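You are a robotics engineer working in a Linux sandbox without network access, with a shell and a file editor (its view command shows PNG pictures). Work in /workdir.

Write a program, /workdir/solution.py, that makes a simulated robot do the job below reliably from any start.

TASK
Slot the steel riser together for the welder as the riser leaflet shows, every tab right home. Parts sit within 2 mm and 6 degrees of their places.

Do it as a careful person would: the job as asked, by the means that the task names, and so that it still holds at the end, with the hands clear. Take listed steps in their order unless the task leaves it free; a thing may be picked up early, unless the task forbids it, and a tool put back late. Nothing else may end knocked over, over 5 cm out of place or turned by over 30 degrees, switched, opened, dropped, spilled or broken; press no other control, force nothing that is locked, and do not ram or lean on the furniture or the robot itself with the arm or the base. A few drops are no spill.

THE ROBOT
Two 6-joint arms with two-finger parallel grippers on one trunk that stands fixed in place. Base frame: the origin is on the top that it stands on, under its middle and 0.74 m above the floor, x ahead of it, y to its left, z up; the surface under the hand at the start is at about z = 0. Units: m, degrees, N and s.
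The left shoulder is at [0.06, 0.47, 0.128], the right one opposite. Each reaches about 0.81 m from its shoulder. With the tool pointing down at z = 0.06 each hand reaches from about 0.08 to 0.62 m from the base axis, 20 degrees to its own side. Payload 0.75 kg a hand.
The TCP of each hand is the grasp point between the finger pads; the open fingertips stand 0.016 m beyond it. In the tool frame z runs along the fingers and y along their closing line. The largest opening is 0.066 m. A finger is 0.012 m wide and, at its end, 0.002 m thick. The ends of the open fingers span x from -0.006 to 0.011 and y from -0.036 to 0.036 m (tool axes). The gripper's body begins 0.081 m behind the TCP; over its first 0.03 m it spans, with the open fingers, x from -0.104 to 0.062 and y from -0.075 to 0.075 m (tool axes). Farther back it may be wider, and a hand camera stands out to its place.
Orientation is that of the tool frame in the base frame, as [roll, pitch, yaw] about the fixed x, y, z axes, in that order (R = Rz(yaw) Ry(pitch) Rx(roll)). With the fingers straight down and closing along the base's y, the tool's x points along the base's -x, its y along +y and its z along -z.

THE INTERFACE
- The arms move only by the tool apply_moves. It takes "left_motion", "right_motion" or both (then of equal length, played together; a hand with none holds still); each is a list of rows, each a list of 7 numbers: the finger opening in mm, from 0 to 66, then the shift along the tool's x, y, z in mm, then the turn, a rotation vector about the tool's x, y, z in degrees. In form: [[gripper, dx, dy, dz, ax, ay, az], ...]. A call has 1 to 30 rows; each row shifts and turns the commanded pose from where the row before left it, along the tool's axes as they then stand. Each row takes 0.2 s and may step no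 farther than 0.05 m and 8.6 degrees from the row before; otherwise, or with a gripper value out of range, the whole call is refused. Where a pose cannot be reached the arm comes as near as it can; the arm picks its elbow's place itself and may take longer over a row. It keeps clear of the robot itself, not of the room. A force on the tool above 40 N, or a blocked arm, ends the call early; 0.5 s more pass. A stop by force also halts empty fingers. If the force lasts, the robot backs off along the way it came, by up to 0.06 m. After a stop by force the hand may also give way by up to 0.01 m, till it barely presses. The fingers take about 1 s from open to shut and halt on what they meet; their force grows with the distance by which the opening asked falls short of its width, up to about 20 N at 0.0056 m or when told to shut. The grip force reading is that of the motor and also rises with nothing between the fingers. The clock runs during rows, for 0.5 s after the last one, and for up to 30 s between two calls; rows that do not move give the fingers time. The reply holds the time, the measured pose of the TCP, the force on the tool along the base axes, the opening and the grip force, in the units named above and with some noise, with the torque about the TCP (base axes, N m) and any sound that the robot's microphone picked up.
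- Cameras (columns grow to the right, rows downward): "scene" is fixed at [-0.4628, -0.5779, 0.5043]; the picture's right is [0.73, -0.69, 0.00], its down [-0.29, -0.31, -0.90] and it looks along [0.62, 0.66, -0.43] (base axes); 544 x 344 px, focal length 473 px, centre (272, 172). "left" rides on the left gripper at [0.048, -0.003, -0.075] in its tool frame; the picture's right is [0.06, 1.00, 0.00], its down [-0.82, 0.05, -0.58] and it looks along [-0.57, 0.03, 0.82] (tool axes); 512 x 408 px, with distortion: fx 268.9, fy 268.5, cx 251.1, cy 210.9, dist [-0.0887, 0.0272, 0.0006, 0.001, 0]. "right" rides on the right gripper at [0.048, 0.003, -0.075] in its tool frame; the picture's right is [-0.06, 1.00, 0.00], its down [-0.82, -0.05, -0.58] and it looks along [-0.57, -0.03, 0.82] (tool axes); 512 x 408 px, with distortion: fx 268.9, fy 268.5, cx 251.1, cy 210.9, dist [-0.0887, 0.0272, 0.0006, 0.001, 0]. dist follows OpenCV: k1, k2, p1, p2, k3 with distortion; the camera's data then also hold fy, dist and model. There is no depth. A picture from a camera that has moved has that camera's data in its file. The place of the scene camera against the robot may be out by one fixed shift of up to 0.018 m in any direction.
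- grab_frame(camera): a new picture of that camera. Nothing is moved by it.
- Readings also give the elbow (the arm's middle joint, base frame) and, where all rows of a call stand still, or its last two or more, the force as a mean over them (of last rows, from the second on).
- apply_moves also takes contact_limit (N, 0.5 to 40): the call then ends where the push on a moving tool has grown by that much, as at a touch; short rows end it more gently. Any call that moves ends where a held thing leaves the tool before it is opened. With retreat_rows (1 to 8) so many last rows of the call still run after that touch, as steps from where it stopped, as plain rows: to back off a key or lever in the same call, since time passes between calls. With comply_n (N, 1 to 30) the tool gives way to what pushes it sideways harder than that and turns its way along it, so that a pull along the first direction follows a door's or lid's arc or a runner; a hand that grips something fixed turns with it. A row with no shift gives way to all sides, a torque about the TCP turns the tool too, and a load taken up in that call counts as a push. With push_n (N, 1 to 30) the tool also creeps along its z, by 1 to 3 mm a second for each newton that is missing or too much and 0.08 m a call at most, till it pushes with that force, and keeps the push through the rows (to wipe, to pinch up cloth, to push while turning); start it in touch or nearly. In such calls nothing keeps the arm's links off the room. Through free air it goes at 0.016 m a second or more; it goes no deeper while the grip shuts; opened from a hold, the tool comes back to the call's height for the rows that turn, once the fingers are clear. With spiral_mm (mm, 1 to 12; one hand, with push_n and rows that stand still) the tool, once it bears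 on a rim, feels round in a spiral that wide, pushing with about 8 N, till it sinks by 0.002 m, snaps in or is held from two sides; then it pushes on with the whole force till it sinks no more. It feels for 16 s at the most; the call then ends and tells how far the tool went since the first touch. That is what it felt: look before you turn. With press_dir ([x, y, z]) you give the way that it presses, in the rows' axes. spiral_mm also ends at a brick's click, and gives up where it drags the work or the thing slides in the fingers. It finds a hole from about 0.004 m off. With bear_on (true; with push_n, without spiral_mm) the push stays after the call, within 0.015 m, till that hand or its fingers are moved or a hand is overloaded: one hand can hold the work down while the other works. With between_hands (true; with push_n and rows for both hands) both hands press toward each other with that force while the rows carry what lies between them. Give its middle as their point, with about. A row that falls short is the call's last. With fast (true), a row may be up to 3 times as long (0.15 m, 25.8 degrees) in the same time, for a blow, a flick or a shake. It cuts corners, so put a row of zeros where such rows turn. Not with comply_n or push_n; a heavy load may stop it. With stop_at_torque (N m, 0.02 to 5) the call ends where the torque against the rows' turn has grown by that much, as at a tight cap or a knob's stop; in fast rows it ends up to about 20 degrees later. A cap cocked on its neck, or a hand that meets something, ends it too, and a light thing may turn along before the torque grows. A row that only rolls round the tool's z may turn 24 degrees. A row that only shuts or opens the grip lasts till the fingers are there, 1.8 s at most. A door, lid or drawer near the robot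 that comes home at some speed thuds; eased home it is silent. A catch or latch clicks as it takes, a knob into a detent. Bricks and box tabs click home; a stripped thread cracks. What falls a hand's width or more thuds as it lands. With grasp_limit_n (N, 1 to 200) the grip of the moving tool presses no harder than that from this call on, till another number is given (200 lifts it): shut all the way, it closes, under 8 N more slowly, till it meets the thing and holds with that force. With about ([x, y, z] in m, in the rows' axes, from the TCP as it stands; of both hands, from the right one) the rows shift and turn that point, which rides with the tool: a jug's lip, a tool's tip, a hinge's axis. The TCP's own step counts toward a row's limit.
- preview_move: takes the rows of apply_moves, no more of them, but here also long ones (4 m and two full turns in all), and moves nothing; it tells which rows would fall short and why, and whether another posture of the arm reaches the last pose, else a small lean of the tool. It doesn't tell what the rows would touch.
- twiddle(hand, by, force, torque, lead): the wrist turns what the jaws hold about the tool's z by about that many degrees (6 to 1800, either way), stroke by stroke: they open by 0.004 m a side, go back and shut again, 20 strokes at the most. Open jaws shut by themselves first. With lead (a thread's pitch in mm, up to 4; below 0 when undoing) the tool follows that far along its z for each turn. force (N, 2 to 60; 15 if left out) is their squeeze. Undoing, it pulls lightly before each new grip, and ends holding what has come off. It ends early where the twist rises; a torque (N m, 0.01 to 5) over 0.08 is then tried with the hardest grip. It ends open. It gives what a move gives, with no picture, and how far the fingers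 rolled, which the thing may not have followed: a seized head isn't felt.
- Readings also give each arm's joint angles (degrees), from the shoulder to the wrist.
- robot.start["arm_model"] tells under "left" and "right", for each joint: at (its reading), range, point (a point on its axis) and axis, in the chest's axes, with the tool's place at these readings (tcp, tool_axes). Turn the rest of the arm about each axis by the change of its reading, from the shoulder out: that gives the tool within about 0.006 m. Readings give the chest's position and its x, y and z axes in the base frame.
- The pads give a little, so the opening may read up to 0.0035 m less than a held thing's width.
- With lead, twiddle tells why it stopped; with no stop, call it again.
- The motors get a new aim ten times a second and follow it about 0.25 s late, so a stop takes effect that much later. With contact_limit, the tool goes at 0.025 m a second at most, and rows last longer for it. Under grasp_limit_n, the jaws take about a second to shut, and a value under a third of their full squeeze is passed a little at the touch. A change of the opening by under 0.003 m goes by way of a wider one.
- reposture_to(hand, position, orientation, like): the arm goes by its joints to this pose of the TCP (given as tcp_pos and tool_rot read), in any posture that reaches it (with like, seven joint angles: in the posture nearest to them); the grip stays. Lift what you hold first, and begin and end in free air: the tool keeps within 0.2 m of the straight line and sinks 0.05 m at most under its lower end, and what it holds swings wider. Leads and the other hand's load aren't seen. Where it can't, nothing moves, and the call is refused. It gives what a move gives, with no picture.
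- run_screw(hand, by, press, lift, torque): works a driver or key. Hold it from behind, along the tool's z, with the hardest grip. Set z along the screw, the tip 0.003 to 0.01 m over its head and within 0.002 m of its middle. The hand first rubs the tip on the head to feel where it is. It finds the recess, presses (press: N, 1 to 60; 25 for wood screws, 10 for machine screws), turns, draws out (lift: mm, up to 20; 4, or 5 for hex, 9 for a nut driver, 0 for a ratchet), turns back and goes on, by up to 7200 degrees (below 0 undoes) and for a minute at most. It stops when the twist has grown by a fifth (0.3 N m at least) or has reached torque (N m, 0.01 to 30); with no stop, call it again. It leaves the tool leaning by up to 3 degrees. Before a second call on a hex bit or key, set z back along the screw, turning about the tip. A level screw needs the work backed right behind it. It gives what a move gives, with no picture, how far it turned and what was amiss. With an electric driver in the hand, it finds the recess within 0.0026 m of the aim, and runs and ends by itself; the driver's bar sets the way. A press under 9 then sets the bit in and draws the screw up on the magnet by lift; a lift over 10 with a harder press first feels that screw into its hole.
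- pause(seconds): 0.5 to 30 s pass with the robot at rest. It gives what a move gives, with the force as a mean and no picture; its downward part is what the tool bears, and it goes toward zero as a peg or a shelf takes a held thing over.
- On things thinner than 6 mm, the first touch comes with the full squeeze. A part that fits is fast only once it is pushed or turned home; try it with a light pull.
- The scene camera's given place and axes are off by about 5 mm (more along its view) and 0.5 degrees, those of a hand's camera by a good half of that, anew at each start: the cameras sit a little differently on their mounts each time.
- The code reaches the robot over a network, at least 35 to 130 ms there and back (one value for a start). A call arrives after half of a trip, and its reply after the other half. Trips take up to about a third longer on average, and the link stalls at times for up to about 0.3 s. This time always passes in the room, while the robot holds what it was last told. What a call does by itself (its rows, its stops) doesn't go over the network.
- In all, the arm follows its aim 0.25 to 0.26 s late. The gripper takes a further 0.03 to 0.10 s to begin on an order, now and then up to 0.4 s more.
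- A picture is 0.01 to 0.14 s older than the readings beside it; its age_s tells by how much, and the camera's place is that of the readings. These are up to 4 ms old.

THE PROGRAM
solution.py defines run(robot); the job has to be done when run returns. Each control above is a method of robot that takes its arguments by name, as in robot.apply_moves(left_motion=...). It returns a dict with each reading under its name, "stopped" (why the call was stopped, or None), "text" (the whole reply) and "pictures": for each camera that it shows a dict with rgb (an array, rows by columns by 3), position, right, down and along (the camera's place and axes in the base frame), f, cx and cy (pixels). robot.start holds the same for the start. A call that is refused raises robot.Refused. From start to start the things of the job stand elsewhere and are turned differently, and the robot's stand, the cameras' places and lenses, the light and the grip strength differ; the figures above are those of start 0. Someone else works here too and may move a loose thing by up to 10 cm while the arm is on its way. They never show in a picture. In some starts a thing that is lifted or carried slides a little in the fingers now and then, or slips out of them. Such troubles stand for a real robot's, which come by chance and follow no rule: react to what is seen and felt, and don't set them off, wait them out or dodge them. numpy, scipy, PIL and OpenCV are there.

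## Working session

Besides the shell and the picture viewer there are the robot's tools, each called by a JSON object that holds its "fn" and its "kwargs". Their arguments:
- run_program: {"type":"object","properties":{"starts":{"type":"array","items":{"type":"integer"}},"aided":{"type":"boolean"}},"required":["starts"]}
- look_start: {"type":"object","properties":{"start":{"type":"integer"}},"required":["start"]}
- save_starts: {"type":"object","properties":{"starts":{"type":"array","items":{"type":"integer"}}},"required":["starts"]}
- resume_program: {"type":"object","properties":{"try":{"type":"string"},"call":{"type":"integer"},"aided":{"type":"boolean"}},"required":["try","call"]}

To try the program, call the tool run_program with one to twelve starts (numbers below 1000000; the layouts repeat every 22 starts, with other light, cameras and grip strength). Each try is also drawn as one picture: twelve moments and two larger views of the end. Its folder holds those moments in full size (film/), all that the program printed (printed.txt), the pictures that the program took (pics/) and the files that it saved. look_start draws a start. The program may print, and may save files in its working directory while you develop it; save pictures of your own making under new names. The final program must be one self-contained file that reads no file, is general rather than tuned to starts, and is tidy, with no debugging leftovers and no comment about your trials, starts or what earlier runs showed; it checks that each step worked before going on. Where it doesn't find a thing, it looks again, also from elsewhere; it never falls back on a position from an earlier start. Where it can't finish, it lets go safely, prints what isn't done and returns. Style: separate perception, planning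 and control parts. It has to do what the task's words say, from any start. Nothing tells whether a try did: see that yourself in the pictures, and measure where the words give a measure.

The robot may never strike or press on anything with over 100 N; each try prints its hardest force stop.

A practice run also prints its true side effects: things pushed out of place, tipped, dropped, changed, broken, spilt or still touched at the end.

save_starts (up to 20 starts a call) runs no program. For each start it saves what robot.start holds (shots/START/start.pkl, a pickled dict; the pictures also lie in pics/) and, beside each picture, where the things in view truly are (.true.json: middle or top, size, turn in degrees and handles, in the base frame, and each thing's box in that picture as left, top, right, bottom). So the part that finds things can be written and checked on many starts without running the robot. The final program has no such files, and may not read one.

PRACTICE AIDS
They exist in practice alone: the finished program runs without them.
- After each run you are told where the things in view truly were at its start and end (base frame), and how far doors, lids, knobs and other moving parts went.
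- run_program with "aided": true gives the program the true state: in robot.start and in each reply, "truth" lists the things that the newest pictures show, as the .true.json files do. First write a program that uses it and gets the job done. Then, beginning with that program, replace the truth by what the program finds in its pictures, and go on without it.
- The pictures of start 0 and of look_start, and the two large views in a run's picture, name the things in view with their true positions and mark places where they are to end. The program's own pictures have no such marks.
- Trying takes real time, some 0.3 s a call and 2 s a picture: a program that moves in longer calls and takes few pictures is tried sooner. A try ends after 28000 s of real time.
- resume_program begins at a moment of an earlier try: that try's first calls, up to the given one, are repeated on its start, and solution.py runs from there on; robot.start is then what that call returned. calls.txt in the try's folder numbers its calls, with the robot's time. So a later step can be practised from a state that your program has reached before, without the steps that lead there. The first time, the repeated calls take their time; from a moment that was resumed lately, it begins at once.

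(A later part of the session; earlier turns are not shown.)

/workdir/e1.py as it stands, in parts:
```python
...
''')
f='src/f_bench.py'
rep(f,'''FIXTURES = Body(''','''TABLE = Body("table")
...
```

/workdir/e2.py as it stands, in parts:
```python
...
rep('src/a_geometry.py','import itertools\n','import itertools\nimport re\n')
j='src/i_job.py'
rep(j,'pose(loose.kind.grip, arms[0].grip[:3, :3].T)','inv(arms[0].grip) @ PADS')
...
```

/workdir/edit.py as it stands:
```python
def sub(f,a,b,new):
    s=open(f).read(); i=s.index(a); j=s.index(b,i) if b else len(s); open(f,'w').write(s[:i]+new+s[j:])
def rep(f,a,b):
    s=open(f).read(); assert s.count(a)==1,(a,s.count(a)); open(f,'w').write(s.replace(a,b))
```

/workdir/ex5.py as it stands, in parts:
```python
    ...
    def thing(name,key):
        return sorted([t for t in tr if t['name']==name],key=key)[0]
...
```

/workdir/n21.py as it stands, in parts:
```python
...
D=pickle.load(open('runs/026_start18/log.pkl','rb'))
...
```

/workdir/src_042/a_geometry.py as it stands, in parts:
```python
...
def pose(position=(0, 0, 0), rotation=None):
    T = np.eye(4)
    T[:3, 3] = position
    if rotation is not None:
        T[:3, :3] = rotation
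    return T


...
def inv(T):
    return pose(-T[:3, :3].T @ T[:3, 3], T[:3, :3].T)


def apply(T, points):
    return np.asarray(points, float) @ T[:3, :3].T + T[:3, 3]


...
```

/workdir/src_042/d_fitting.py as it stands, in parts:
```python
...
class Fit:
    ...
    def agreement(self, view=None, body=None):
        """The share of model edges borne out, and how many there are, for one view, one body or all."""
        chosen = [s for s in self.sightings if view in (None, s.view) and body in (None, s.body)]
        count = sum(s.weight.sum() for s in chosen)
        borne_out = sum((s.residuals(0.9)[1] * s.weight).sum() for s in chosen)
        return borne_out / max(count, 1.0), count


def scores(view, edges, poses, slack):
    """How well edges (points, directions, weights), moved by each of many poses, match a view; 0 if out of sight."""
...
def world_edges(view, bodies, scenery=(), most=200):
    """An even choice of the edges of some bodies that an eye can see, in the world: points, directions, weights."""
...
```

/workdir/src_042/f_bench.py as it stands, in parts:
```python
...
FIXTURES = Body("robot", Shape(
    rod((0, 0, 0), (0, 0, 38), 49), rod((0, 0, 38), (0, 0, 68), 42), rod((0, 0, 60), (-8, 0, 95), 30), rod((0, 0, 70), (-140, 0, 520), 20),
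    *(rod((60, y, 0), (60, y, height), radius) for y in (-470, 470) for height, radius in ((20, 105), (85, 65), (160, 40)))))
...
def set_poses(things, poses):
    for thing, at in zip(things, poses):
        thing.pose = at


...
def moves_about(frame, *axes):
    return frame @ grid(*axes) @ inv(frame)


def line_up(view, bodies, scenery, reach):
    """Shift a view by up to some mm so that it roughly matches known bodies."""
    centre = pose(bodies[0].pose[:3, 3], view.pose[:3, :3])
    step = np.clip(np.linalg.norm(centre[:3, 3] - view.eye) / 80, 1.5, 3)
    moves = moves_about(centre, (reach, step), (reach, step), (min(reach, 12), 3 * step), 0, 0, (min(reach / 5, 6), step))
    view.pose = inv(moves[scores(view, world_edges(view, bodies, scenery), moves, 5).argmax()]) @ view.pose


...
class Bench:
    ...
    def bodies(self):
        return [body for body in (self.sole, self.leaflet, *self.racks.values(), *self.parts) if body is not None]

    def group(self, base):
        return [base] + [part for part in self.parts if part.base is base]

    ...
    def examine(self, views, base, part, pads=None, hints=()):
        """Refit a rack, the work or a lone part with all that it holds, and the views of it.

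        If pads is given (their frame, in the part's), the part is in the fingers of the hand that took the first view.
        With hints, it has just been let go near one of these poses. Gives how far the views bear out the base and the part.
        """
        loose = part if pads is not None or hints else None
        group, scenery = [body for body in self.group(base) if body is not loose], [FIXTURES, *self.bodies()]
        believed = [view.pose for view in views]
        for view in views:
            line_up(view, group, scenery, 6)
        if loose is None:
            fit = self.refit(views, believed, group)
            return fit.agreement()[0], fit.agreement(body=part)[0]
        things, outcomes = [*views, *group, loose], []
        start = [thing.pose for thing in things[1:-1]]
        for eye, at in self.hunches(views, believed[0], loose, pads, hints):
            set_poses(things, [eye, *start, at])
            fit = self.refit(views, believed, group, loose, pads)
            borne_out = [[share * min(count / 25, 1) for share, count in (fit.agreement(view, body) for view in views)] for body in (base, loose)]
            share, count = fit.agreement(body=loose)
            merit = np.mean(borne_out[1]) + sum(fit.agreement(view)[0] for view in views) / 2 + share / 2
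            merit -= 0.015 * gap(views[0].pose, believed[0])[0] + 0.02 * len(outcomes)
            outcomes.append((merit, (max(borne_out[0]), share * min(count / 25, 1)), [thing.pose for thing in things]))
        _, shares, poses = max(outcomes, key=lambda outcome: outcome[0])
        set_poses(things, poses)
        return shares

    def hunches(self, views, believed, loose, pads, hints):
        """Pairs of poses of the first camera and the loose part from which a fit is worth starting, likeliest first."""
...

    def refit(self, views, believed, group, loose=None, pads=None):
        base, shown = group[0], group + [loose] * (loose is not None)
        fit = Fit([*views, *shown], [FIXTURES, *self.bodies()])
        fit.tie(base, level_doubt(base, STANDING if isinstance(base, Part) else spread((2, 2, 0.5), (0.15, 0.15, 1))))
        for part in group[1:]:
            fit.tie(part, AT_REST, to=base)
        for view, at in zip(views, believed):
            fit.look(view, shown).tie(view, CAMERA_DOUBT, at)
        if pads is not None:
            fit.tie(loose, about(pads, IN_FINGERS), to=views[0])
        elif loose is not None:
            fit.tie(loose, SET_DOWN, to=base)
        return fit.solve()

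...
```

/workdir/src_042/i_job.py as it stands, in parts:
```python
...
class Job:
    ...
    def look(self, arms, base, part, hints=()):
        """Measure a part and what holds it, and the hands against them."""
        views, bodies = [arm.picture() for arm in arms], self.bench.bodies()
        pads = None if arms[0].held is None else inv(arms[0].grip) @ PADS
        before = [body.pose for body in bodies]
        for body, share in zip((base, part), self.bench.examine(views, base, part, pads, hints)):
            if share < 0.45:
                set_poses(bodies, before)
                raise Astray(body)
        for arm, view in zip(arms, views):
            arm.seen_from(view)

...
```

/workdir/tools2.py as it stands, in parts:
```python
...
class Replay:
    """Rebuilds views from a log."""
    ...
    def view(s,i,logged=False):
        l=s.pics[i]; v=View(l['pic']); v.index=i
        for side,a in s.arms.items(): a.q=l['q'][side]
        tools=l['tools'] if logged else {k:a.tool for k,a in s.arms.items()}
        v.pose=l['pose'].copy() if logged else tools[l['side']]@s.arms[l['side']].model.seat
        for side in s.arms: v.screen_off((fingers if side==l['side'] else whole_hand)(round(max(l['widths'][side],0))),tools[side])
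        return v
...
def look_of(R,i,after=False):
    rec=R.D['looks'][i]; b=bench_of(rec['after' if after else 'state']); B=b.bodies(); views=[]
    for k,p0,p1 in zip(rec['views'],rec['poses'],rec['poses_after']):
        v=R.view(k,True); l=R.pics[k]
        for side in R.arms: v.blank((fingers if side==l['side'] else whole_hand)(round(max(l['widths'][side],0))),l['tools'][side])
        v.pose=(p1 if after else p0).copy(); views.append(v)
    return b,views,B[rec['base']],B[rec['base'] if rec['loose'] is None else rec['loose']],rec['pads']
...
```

View /workdir/v/b.png

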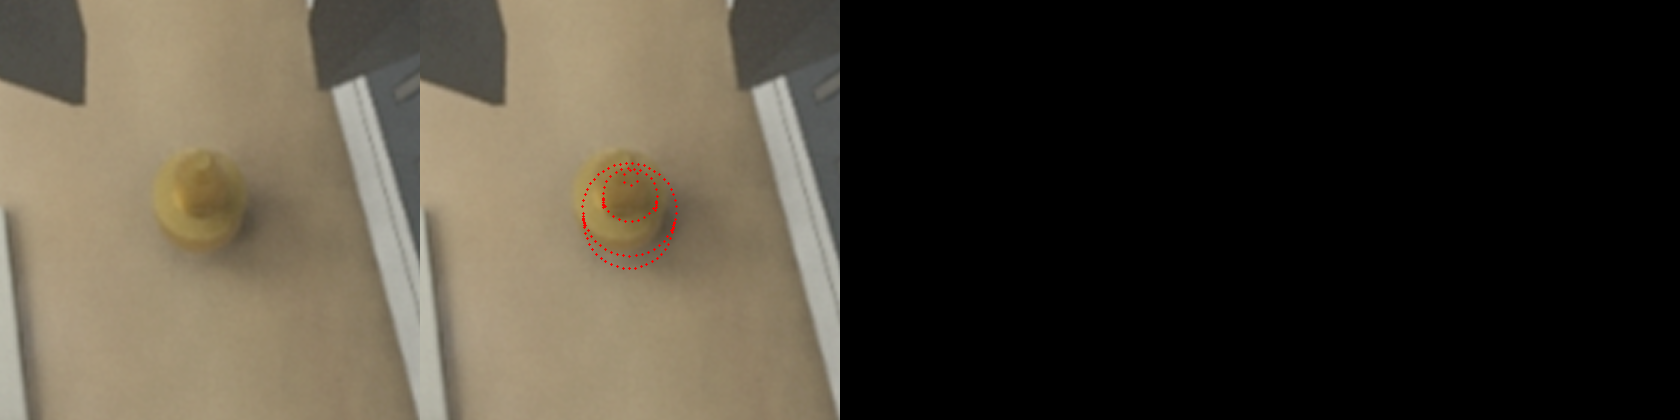

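View /workdir/v/a.png

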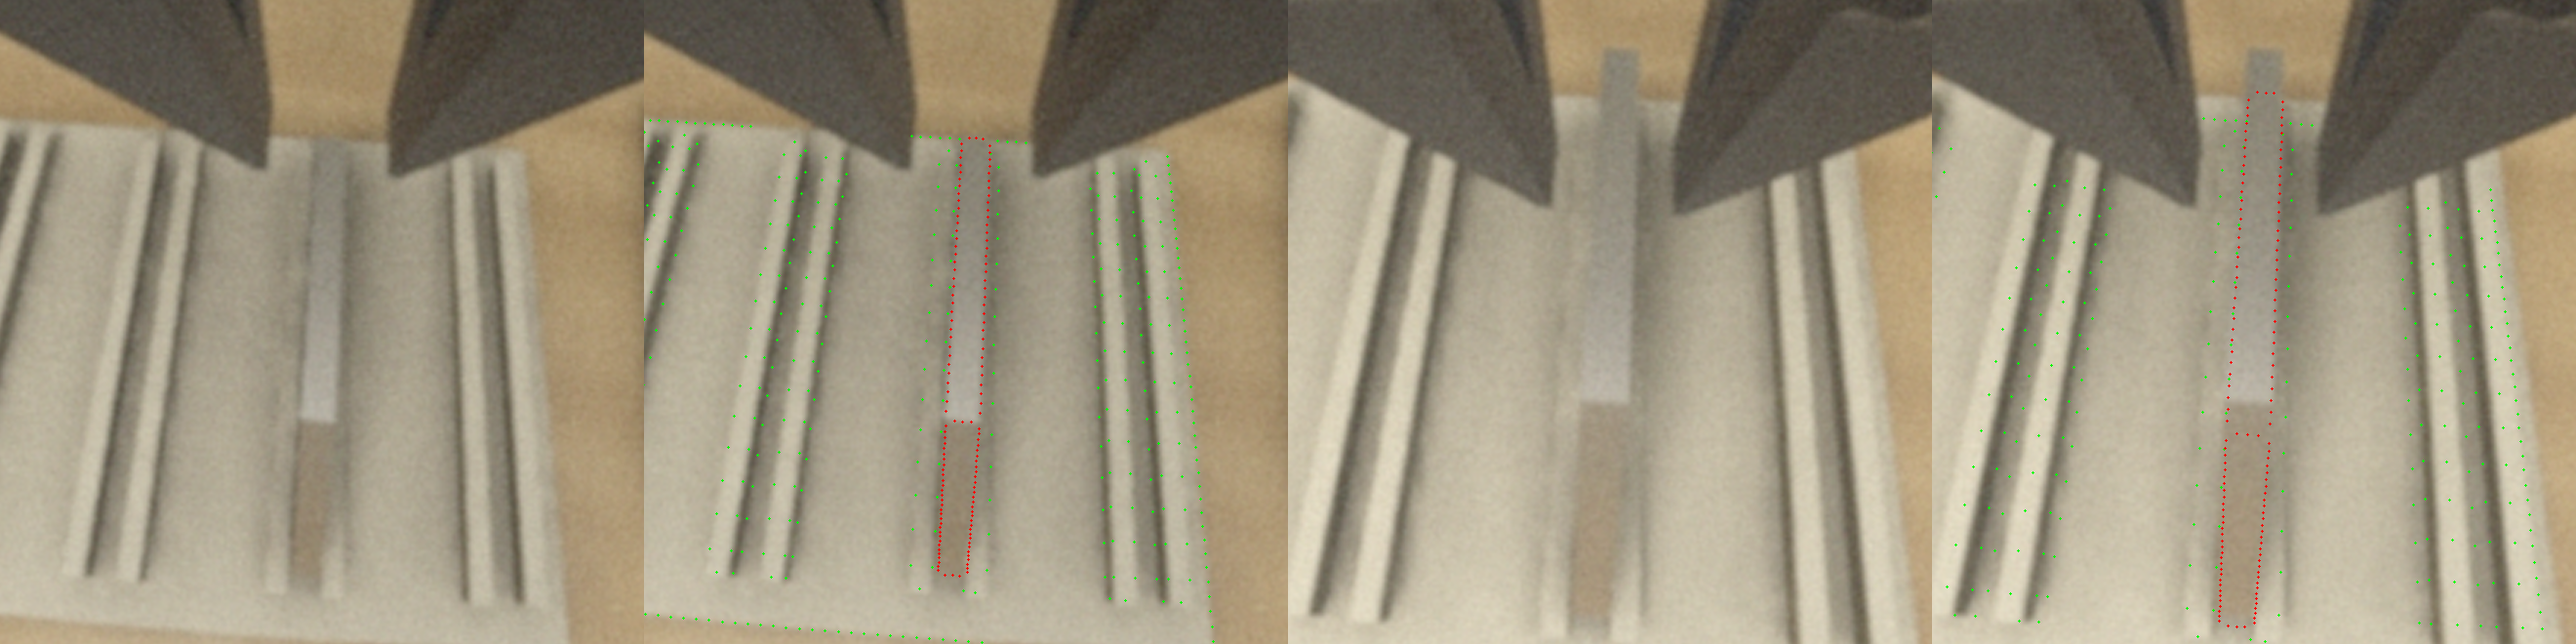

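```bash
cd /workdir && cat showlook.py; grep -E -B6 -A3 'look 52 ' runs/038_start123/ex.txt | cut -c1-220
```

```text
from tools2 import *
R=Replay(sys.argv[1]); ims=[]; half=int(os.environ.get('HALF',55)); zoom=int(os.environ.get('ZOOM',3))
for i in map(int,sys.argv[2].split(',')):
    b,views,base,loose,pads=look_of(R,i,True)
    for v in views:
        ims+=[overlay(v,b,loose or base,zoom,half,plain=True),overlay(v,b,loose or base,zoom,half,list(dict.fromkeys([*b.group(base),loose or base])))]
mont(ims,'v/a.png',4,1)
    creep -0.3,0.8,-0.4/0.2 -0.3,0.7,-1.1/0.2 -0.2,0.1,-0.7/0.2
  look 50 [456s #495] 0.85 0.79 h1 cam 0.5 0.3 seat (0.1 0.6 0.3 | 0.2 -0.0 0.3) cpu 0.5
HOME [456s #495] cross web [0.6 0.3 0.4]
PICK [456s #496] cross web left [ 91.5 234.3  16.7] seat sole plate [30.  0.  0.] lean 1 width 6 price 12
  look 51 [462s #498] 0.68 0.62 h1 cam 0.7 moved (-0.3 0.9 0.0 | 0.0 0.2 -0.2) cpu 0.1
    creep 0.3,-1.1,-0.9/0.6 -0.0,0.2,2.2/0.3 -0.0,-0.4,2.1/0.3 -0.3,0.3,1.9/0.2
  look 52 [465s #503] 0.44 0.38 h1 cam 9.2 moved (-1.4 -0.5 -1.0 | -0.1 -0.2 -0.2) cpu 0.1
TROUBLE [465s #503] the plate rack is not where it was
    creep 0.6,-1.3,-0.2/0.5 -0.0,-0.7,-0.3/0.5 -0.5,0.3,-0.7/0.6
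    creep 0.9,3.3,5.8/1.3 -0.7,0.5,-0.8/0.4 -0.1,0.5,-1.2/0.3
```

```bash
cd /workdir && cat > q7.py <<'E'
from tools2 import *
def lu(view,bodies,scenery,reach,slack,step):
    centre = pose(bodies[0].pose[:3, 3], view.pose[:3, :3])
    moves = moves_about(centre, (reach, step), (reach, step), 0, 0, 0, 0)
    view.pose = inv(moves[scores(view, world_edges(view, bodies, scenery), moves, slack).argmax()]) @ view.pose
n=0
for run in sorted(glob.glob('runs/03[018]_*')+glob.glob('runs/043_*'))[int(sys.argv[1])::2]:
    R=Replay(run)
    for i,rec in enumerate(R.D['looks']):
        if rec['pads'] is not None or len(rec['hints']) or len(rec['views'])>1: continue
        b,views,base,part,pads=look_of(R,i); v=views[0]; group=b.group(base); scenery=[FIXTURES,*b.bodies()]
        things=[v,*group]; start=[t.pose for t in things]; res=[]
        for mode in range(3):
            set_poses(things,start)
            if mode==0: line_up(v,group,scenery,6)
            if mode==2: lu(v,group,scenery,6,2.5,1)
            fit=b.refit(views,start[:1],group)
            res.append((fit.agreement()[0],fit.agreement(body=part)[0],apply(inv(v.pose),part.middle)))
        n+=1
        d=[np.linalg.norm(r[2]-res[0][2]) for r in res]
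        if max(d)>1.2 and max(r[0] for r in res)>0.3: print(run[5:],i,part.name,' | '.join('%.2f %.2f d%.1f'%(r[0],r[1],x) for r,x in zip(res,d)),flush=True)
print(n)
E
(python q7.py 0 > v/q7a.txt 2>&1 & python q7.py 1 > v/q7b.txt 2>&1; wait); cat v/q7a.txt v/q7b.txt | sort
```

```text
                                                                                 ^^^^^^^^^^^
                                                                                 ^^^^^^^^^^^
    res.append((fit.agreement()[0],fit.agreement(body=part)[0],apply(inv(v.pose),part.middle)))
    res.append((fit.agreement()[0],fit.agreement(body=part)[0],apply(inv(v.pose),part.middle)))
  File "/workdir/q7.py", line 18, in <module>
  File "/workdir/q7.py", line 18, in <module>
AttributeError: 'Body' object has no attribute 'middle'
AttributeError: 'Body' object has no attribute 'middle'
Traceback (most recent call last):
Traceback (most recent call last):
```

```bash
cd /workdir && sed -i 's/part.middle)))/part.pose[:3,3])))/' q7.py && (python q7.py 0 > v/q7a.txt 2>&1 & python q7.py 1 > v/q7b.txt 2>&1; wait); cat v/q7a.txt v/q7b.txt | sort
```

```text
030_start33 77 brass pilot 0.41 0.41 d0.0 | 0.61 0.61 d1.9 | 0.62 0.62 d2.0
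031_start0 46 cross web 0.78 0.75 d0.0 | 0.53 0.44 d2.7 | 0.78 0.76 d0.1
031_start1 38 cheek plate 0.43 0.43 d0.0 | 0.37 0.37 d2.0 | 0.43 0.43 d0.5
031_start13 46 cross web 0.54 0.70 d0.0 | 0.71 0.70 d4.8 | 0.71 0.70 d4.8
031_start13 57 cross web 0.55 0.51 d0.0 | 0.70 0.54 d6.8 | 0.70 0.55 d6.8
031_start14 59 cross web 0.85 0.85 d0.0 | 0.84 0.84 d4.4 | 0.84 0.84 d0.1
031_start14 60 cross web 0.70 0.70 d0.0 | 0.70 0.70 d6.0 | 0.74 0.74 d3.0
031_start3 40 cheek plate 0.44 0.44 d0.0 | 0.48 0.48 d1.8 | 0.44 0.44 d2.0
031_start4 56 cross web 0.61 0.70 d0.0 | 0.81 0.73 d6.4 | 0.81 0.73 d6.4
038_start116 60 top plate 0.58 0.58 d0.0 | 0.70 0.70 d2.6 | 0.58 0.58 d0.2
038_start120 37 cheek plate 0.84 0.80 d0.0 | 0.52 0.64 d2.0 | 0.85 0.80 d0.0
038_start120 53 cross web 0.85 0.83 d0.0 | 0.68 0.81 d1.6 | 0.85 0.83 d0.0
038_start121 73 tall boss 0.67 0.67 d0.0 | 0.76 0.76 d3.5 | 0.68 0.68 d0.1
038_start121 75 tall boss 0.81 0.81 d0.0 | 0.30 0.30 d5.4 | 0.80 0.80 d0.0
038_start123 52 cross web 0.44 0.38 d0.0 | 0.68 0.49 d10.4 | 0.68 0.49 d10.4
043_start132 47 cross web 0.75 0.79 d0.0 | 0.46 0.63 d5.9 | 0.75 0.79 d0.0
043_start132 81 brass pilot 0.44 0.44 d0.0 | 0.57 0.57 d3.5 | 0.57 0.57 d3.5
538
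609
```

```bash
cd /workdir && python - <<'E'
from edit import *
sub('src/f_bench.py','''        if loose is None:
            fit = self.refit(views, believed, group)''','''            merit = np.mean(borne_out[1])''','''        things, outcomes = [*views, *group] + [loose] * (loose is not None), []
        lined_up = [thing.pose for thing in things]
        if loose is None:
            starts = [lined_up, believed + lined_up[len(views):]]
        else:
            starts = [[eye, *lined_up[1:-1], at] for eye, at in self.hunches(views, believed[0], loose, pads, hints)]
        for start in starts:
            set_poses(things, start)
            fit = self.refit(views, believed, group, loose, pads)
            borne_out = [[share * min(count / 25, 1) for share, count in (fit.agreement(view, body) for view in views)] for body in (base, part)]
            share, count = fit.agreement(body=part)
''')
rep('src/f_bench.py','def refit(self, views, believed, group, loose=None, pads=None):','def refit(self, views, believed, group, loose, pads):')
E
cat > q8.py <<'E'
from tools2 import *
n=0; S=[]
for run in sorted(glob.glob('runs/03[018]_*')+glob.glob('runs/043_*'))[int(sys.argv[1])::2]:
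    R=Replay(run)
    for i,rec in enumerate(R.D['looks']):
        if rec['pads'] is not None or len(rec['hints']): continue
        b,views,base,part,pads=look_of(R,i); b2,v2,base2,part2,_=look_of(R,i,True)
        s=b.examine(views,base,part); n+=1; S.append(s)
        d=np.linalg.norm(apply(inv(views[0].pose),part.pose[:3,3])-apply(inv(v2[0].pose),part2.pose[:3,3]))
        if d>1.2 or min(s)<0.52: print(run[5:],i,part.name,'%.2f %.2f d%.1f'%(*s,d),flush=True)
print(n,np.percentile(S,[2,5,50],axis=0).round(2).T)
E
(python q8.py 0 > v/q7a.txt 2>&1 & python q8.py 1 > v/q7b.txt 2>&1; wait); cat v/q7a.txt v/q7b.txt | sort
```

```text
 [0.48 0.56 0.75]]
 [0.52 0.59 0.76]]
030_start19 15 gusset 0.82 0.48 d0.0
030_start33 77 brass pilot 0.61 0.61 d1.9
030_start8 15 gusset 0.82 0.48 d0.0
031_start0 75 tall boss 0.13 0.13 d0.0
031_start1 37 cheek plate 0.46 0.46 d0.0
031_start1 38 cheek plate 0.43 0.43 d0.0
031_start1 77 tall boss 0.26 0.26 d0.0
031_start1 87 brass pilot 0.49 0.49 d0.0
031_start13 46 cross web 0.73 0.70 d4.8
031_start13 47 cross web 0.44 0.70 d0.0
031_start13 57 cross web 0.75 0.54 d6.8
031_start14 38 cheek plate 0.16 0.16 d9.7
031_start15 15 gusset 0.81 0.46 d0.0
031_start2 1 short bush 0.05 0.05 d0.0
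031_start2 22 gusset 0.81 0.50 d0.0
031_start2 88 brass pilot 0.50 0.50 d0.0
031_start2 89 brass pilot 0.52 0.52 d0.0
031_start3 40 cheek plate 0.48 0.48 d1.8
031_start4 56 cross web 0.83 0.73 d6.4
038_start111 8 short bush 0.09 0.09 d0.0
038_start116 14 gusset 0.82 0.44 d0.0
038_start116 60 top plate 0.70 0.70 d2.6
038_start116 75 brass pilot 0.48 0.48 d0.0
038_start120 7 short bush 0.08 0.08 d0.0
038_start121 73 tall boss 0.76 0.76 d3.5
038_start121 74 tall boss 0.52 0.52 d1.1
038_start122 28 cheek plate 0.65 0.10 d0.0
038_start122 30 cheek plate 0.50 0.39 d0.0
038_start123 52 cross web 0.75 0.49 d10.4
038_start124 15 gusset 0.83 0.51 d0.0
043_start126 14 gusset 0.82 0.51 d0.0
043_start126 15 gusset 0.79 0.45 d0.0
043_start126 54 cross web 0.75 0.49 d0.0
043_start126 55 cross web 0.75 0.51 d0.0
043_start132 1 short bush 0.04 0.04 d0.0
043_start132 81 brass pilot 0.57 0.57 d3.5
043_start135 70 tall boss 0.07 0.07 d0.0
043_start137 8 short bush 0.06 0.06 d0.0
568 [[0.59 0.66 0.8 ]
648 [[0.53 0.63 0.79]
```

```bash
cd /workdir && python - <<'E'
from edit import *
rep('src/i_job.py','if share < 0.45:\n                set_poses','if share < 0.4:\n                set_poses')
E
cat t3.py; grep -hE -B1 '^STOP.*held thing' runs/0{2[1-9],30,32,38,43}_*/ex.txt | grep -v '^--' | cut -c1-90 | head -0; for f in runs/0{2[1-9],30,38,43}_*/ex.txt; do awk -v f=$f '/^PICK/{p=$4" "$5; ph="lift"} /^PLACE/{ph="carry"} /^  look/{if(ph=="carry")ph="insert"} /^STOP.*held thing/{print f,p,ph,$8}' $f; done | sed 's/runs.//; s/.ex.txt//'
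```

```text
DROPS={}
def rng():
    if 'rng' not in CUR: CUR['rng']=np.random.default_rng(int(abs(CUR['job'].link.robot.start['pictures']['left']['f'])*1e4)+SEED)
    return CUR['rng']
SEED=0; CHANCE={'short bush':0.3,'gusset':0.3,'cheek plate':0.3,'cross web':0.3,'top plate':0.5,'tall boss':0.5,'brass pilot':0.5}
@wrap_method(Arm,'follow')
def _(old,self,joints,gently=False):
    if self.held is not None and not gently:
        key=(self.held.name,len(CUR['job'].bench.empty_seats(self.held.kind)))
        if key not in DROPS:
            DROPS[key]=rng().random()<CHANCE[key[0]]
            if DROPS[key]:
                cut=int(rng().integers(0,4)) if rng().random()<0.6 else int(rng().integers(0,max(len(joints)-2,1)))
                if cut: old(self,joints[:cut])
                P('DROP',now(),self.held.name,cut,len(joints),self.held.pose[:3,3])
                self.opening=min(self.grasp.width+8,OPEN); old(self,joints[cut:cut+2]); self.set_fingers(0.0)
                raise Trouble('not dropped')
    return old(self,joints,gently)
@wrap_method(Job,'tour')
def _(old,self,looks):
    v=old(self,looks)
    T={}
    for w in v:
        for t in LOG[w.index]['truth'] or []: T[(t['name'],tuple(t['centre']))]=t
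    known=[apply(b.pose,np.mean(b.shape.bounds,0)) for b in self.bench.parts]
    P('TRUTH',[(t['name'],(np.array(t['centre'])*1000).round().tolist(),t.get('tilt'),t['yaw']) for t in T.values() if t['name'].split()[-1] in('bush','gusset','plate','web','boss','pilot') and 'sole' not in t['name'] and min(np.linalg.norm(np.array(t['centre'])*1000-k) for k in known)>8])
    return v
021_start1 top plate carry 9
026_start16 top plate carry 2
030_start23 tall boss carry 7
038_start116 cross web insert 1
038_start116 top plate carry 10
038_start118 top plate carry 7
038_start121 cheek plate carry 3
038_start121 top plate carry 9
038_start124 cross web insert 1
043_start132 cheek plate carry 3
043_start132 top plate lift 1
043_start135 top plate carry 13grep: runs/032_*/ex.txt: No such file or directory
```

```bash
cd /workdir && sed -i "s/^SEED=0; CHANCE=.*/SEED=1; CHANCE={'short bush':0.1,'gusset':0.12,'cheek plate':0.35,'cross web':0.35,'top plate':0.9,'tall boss':0.3,'brass pilot':0.15}/; s/if rng().random()<0.6 else/if rng().random()<0.3 else/" t3.py && cat src/*.py exlib4.py t3.py > solution.py
```

```text
(no output)
```

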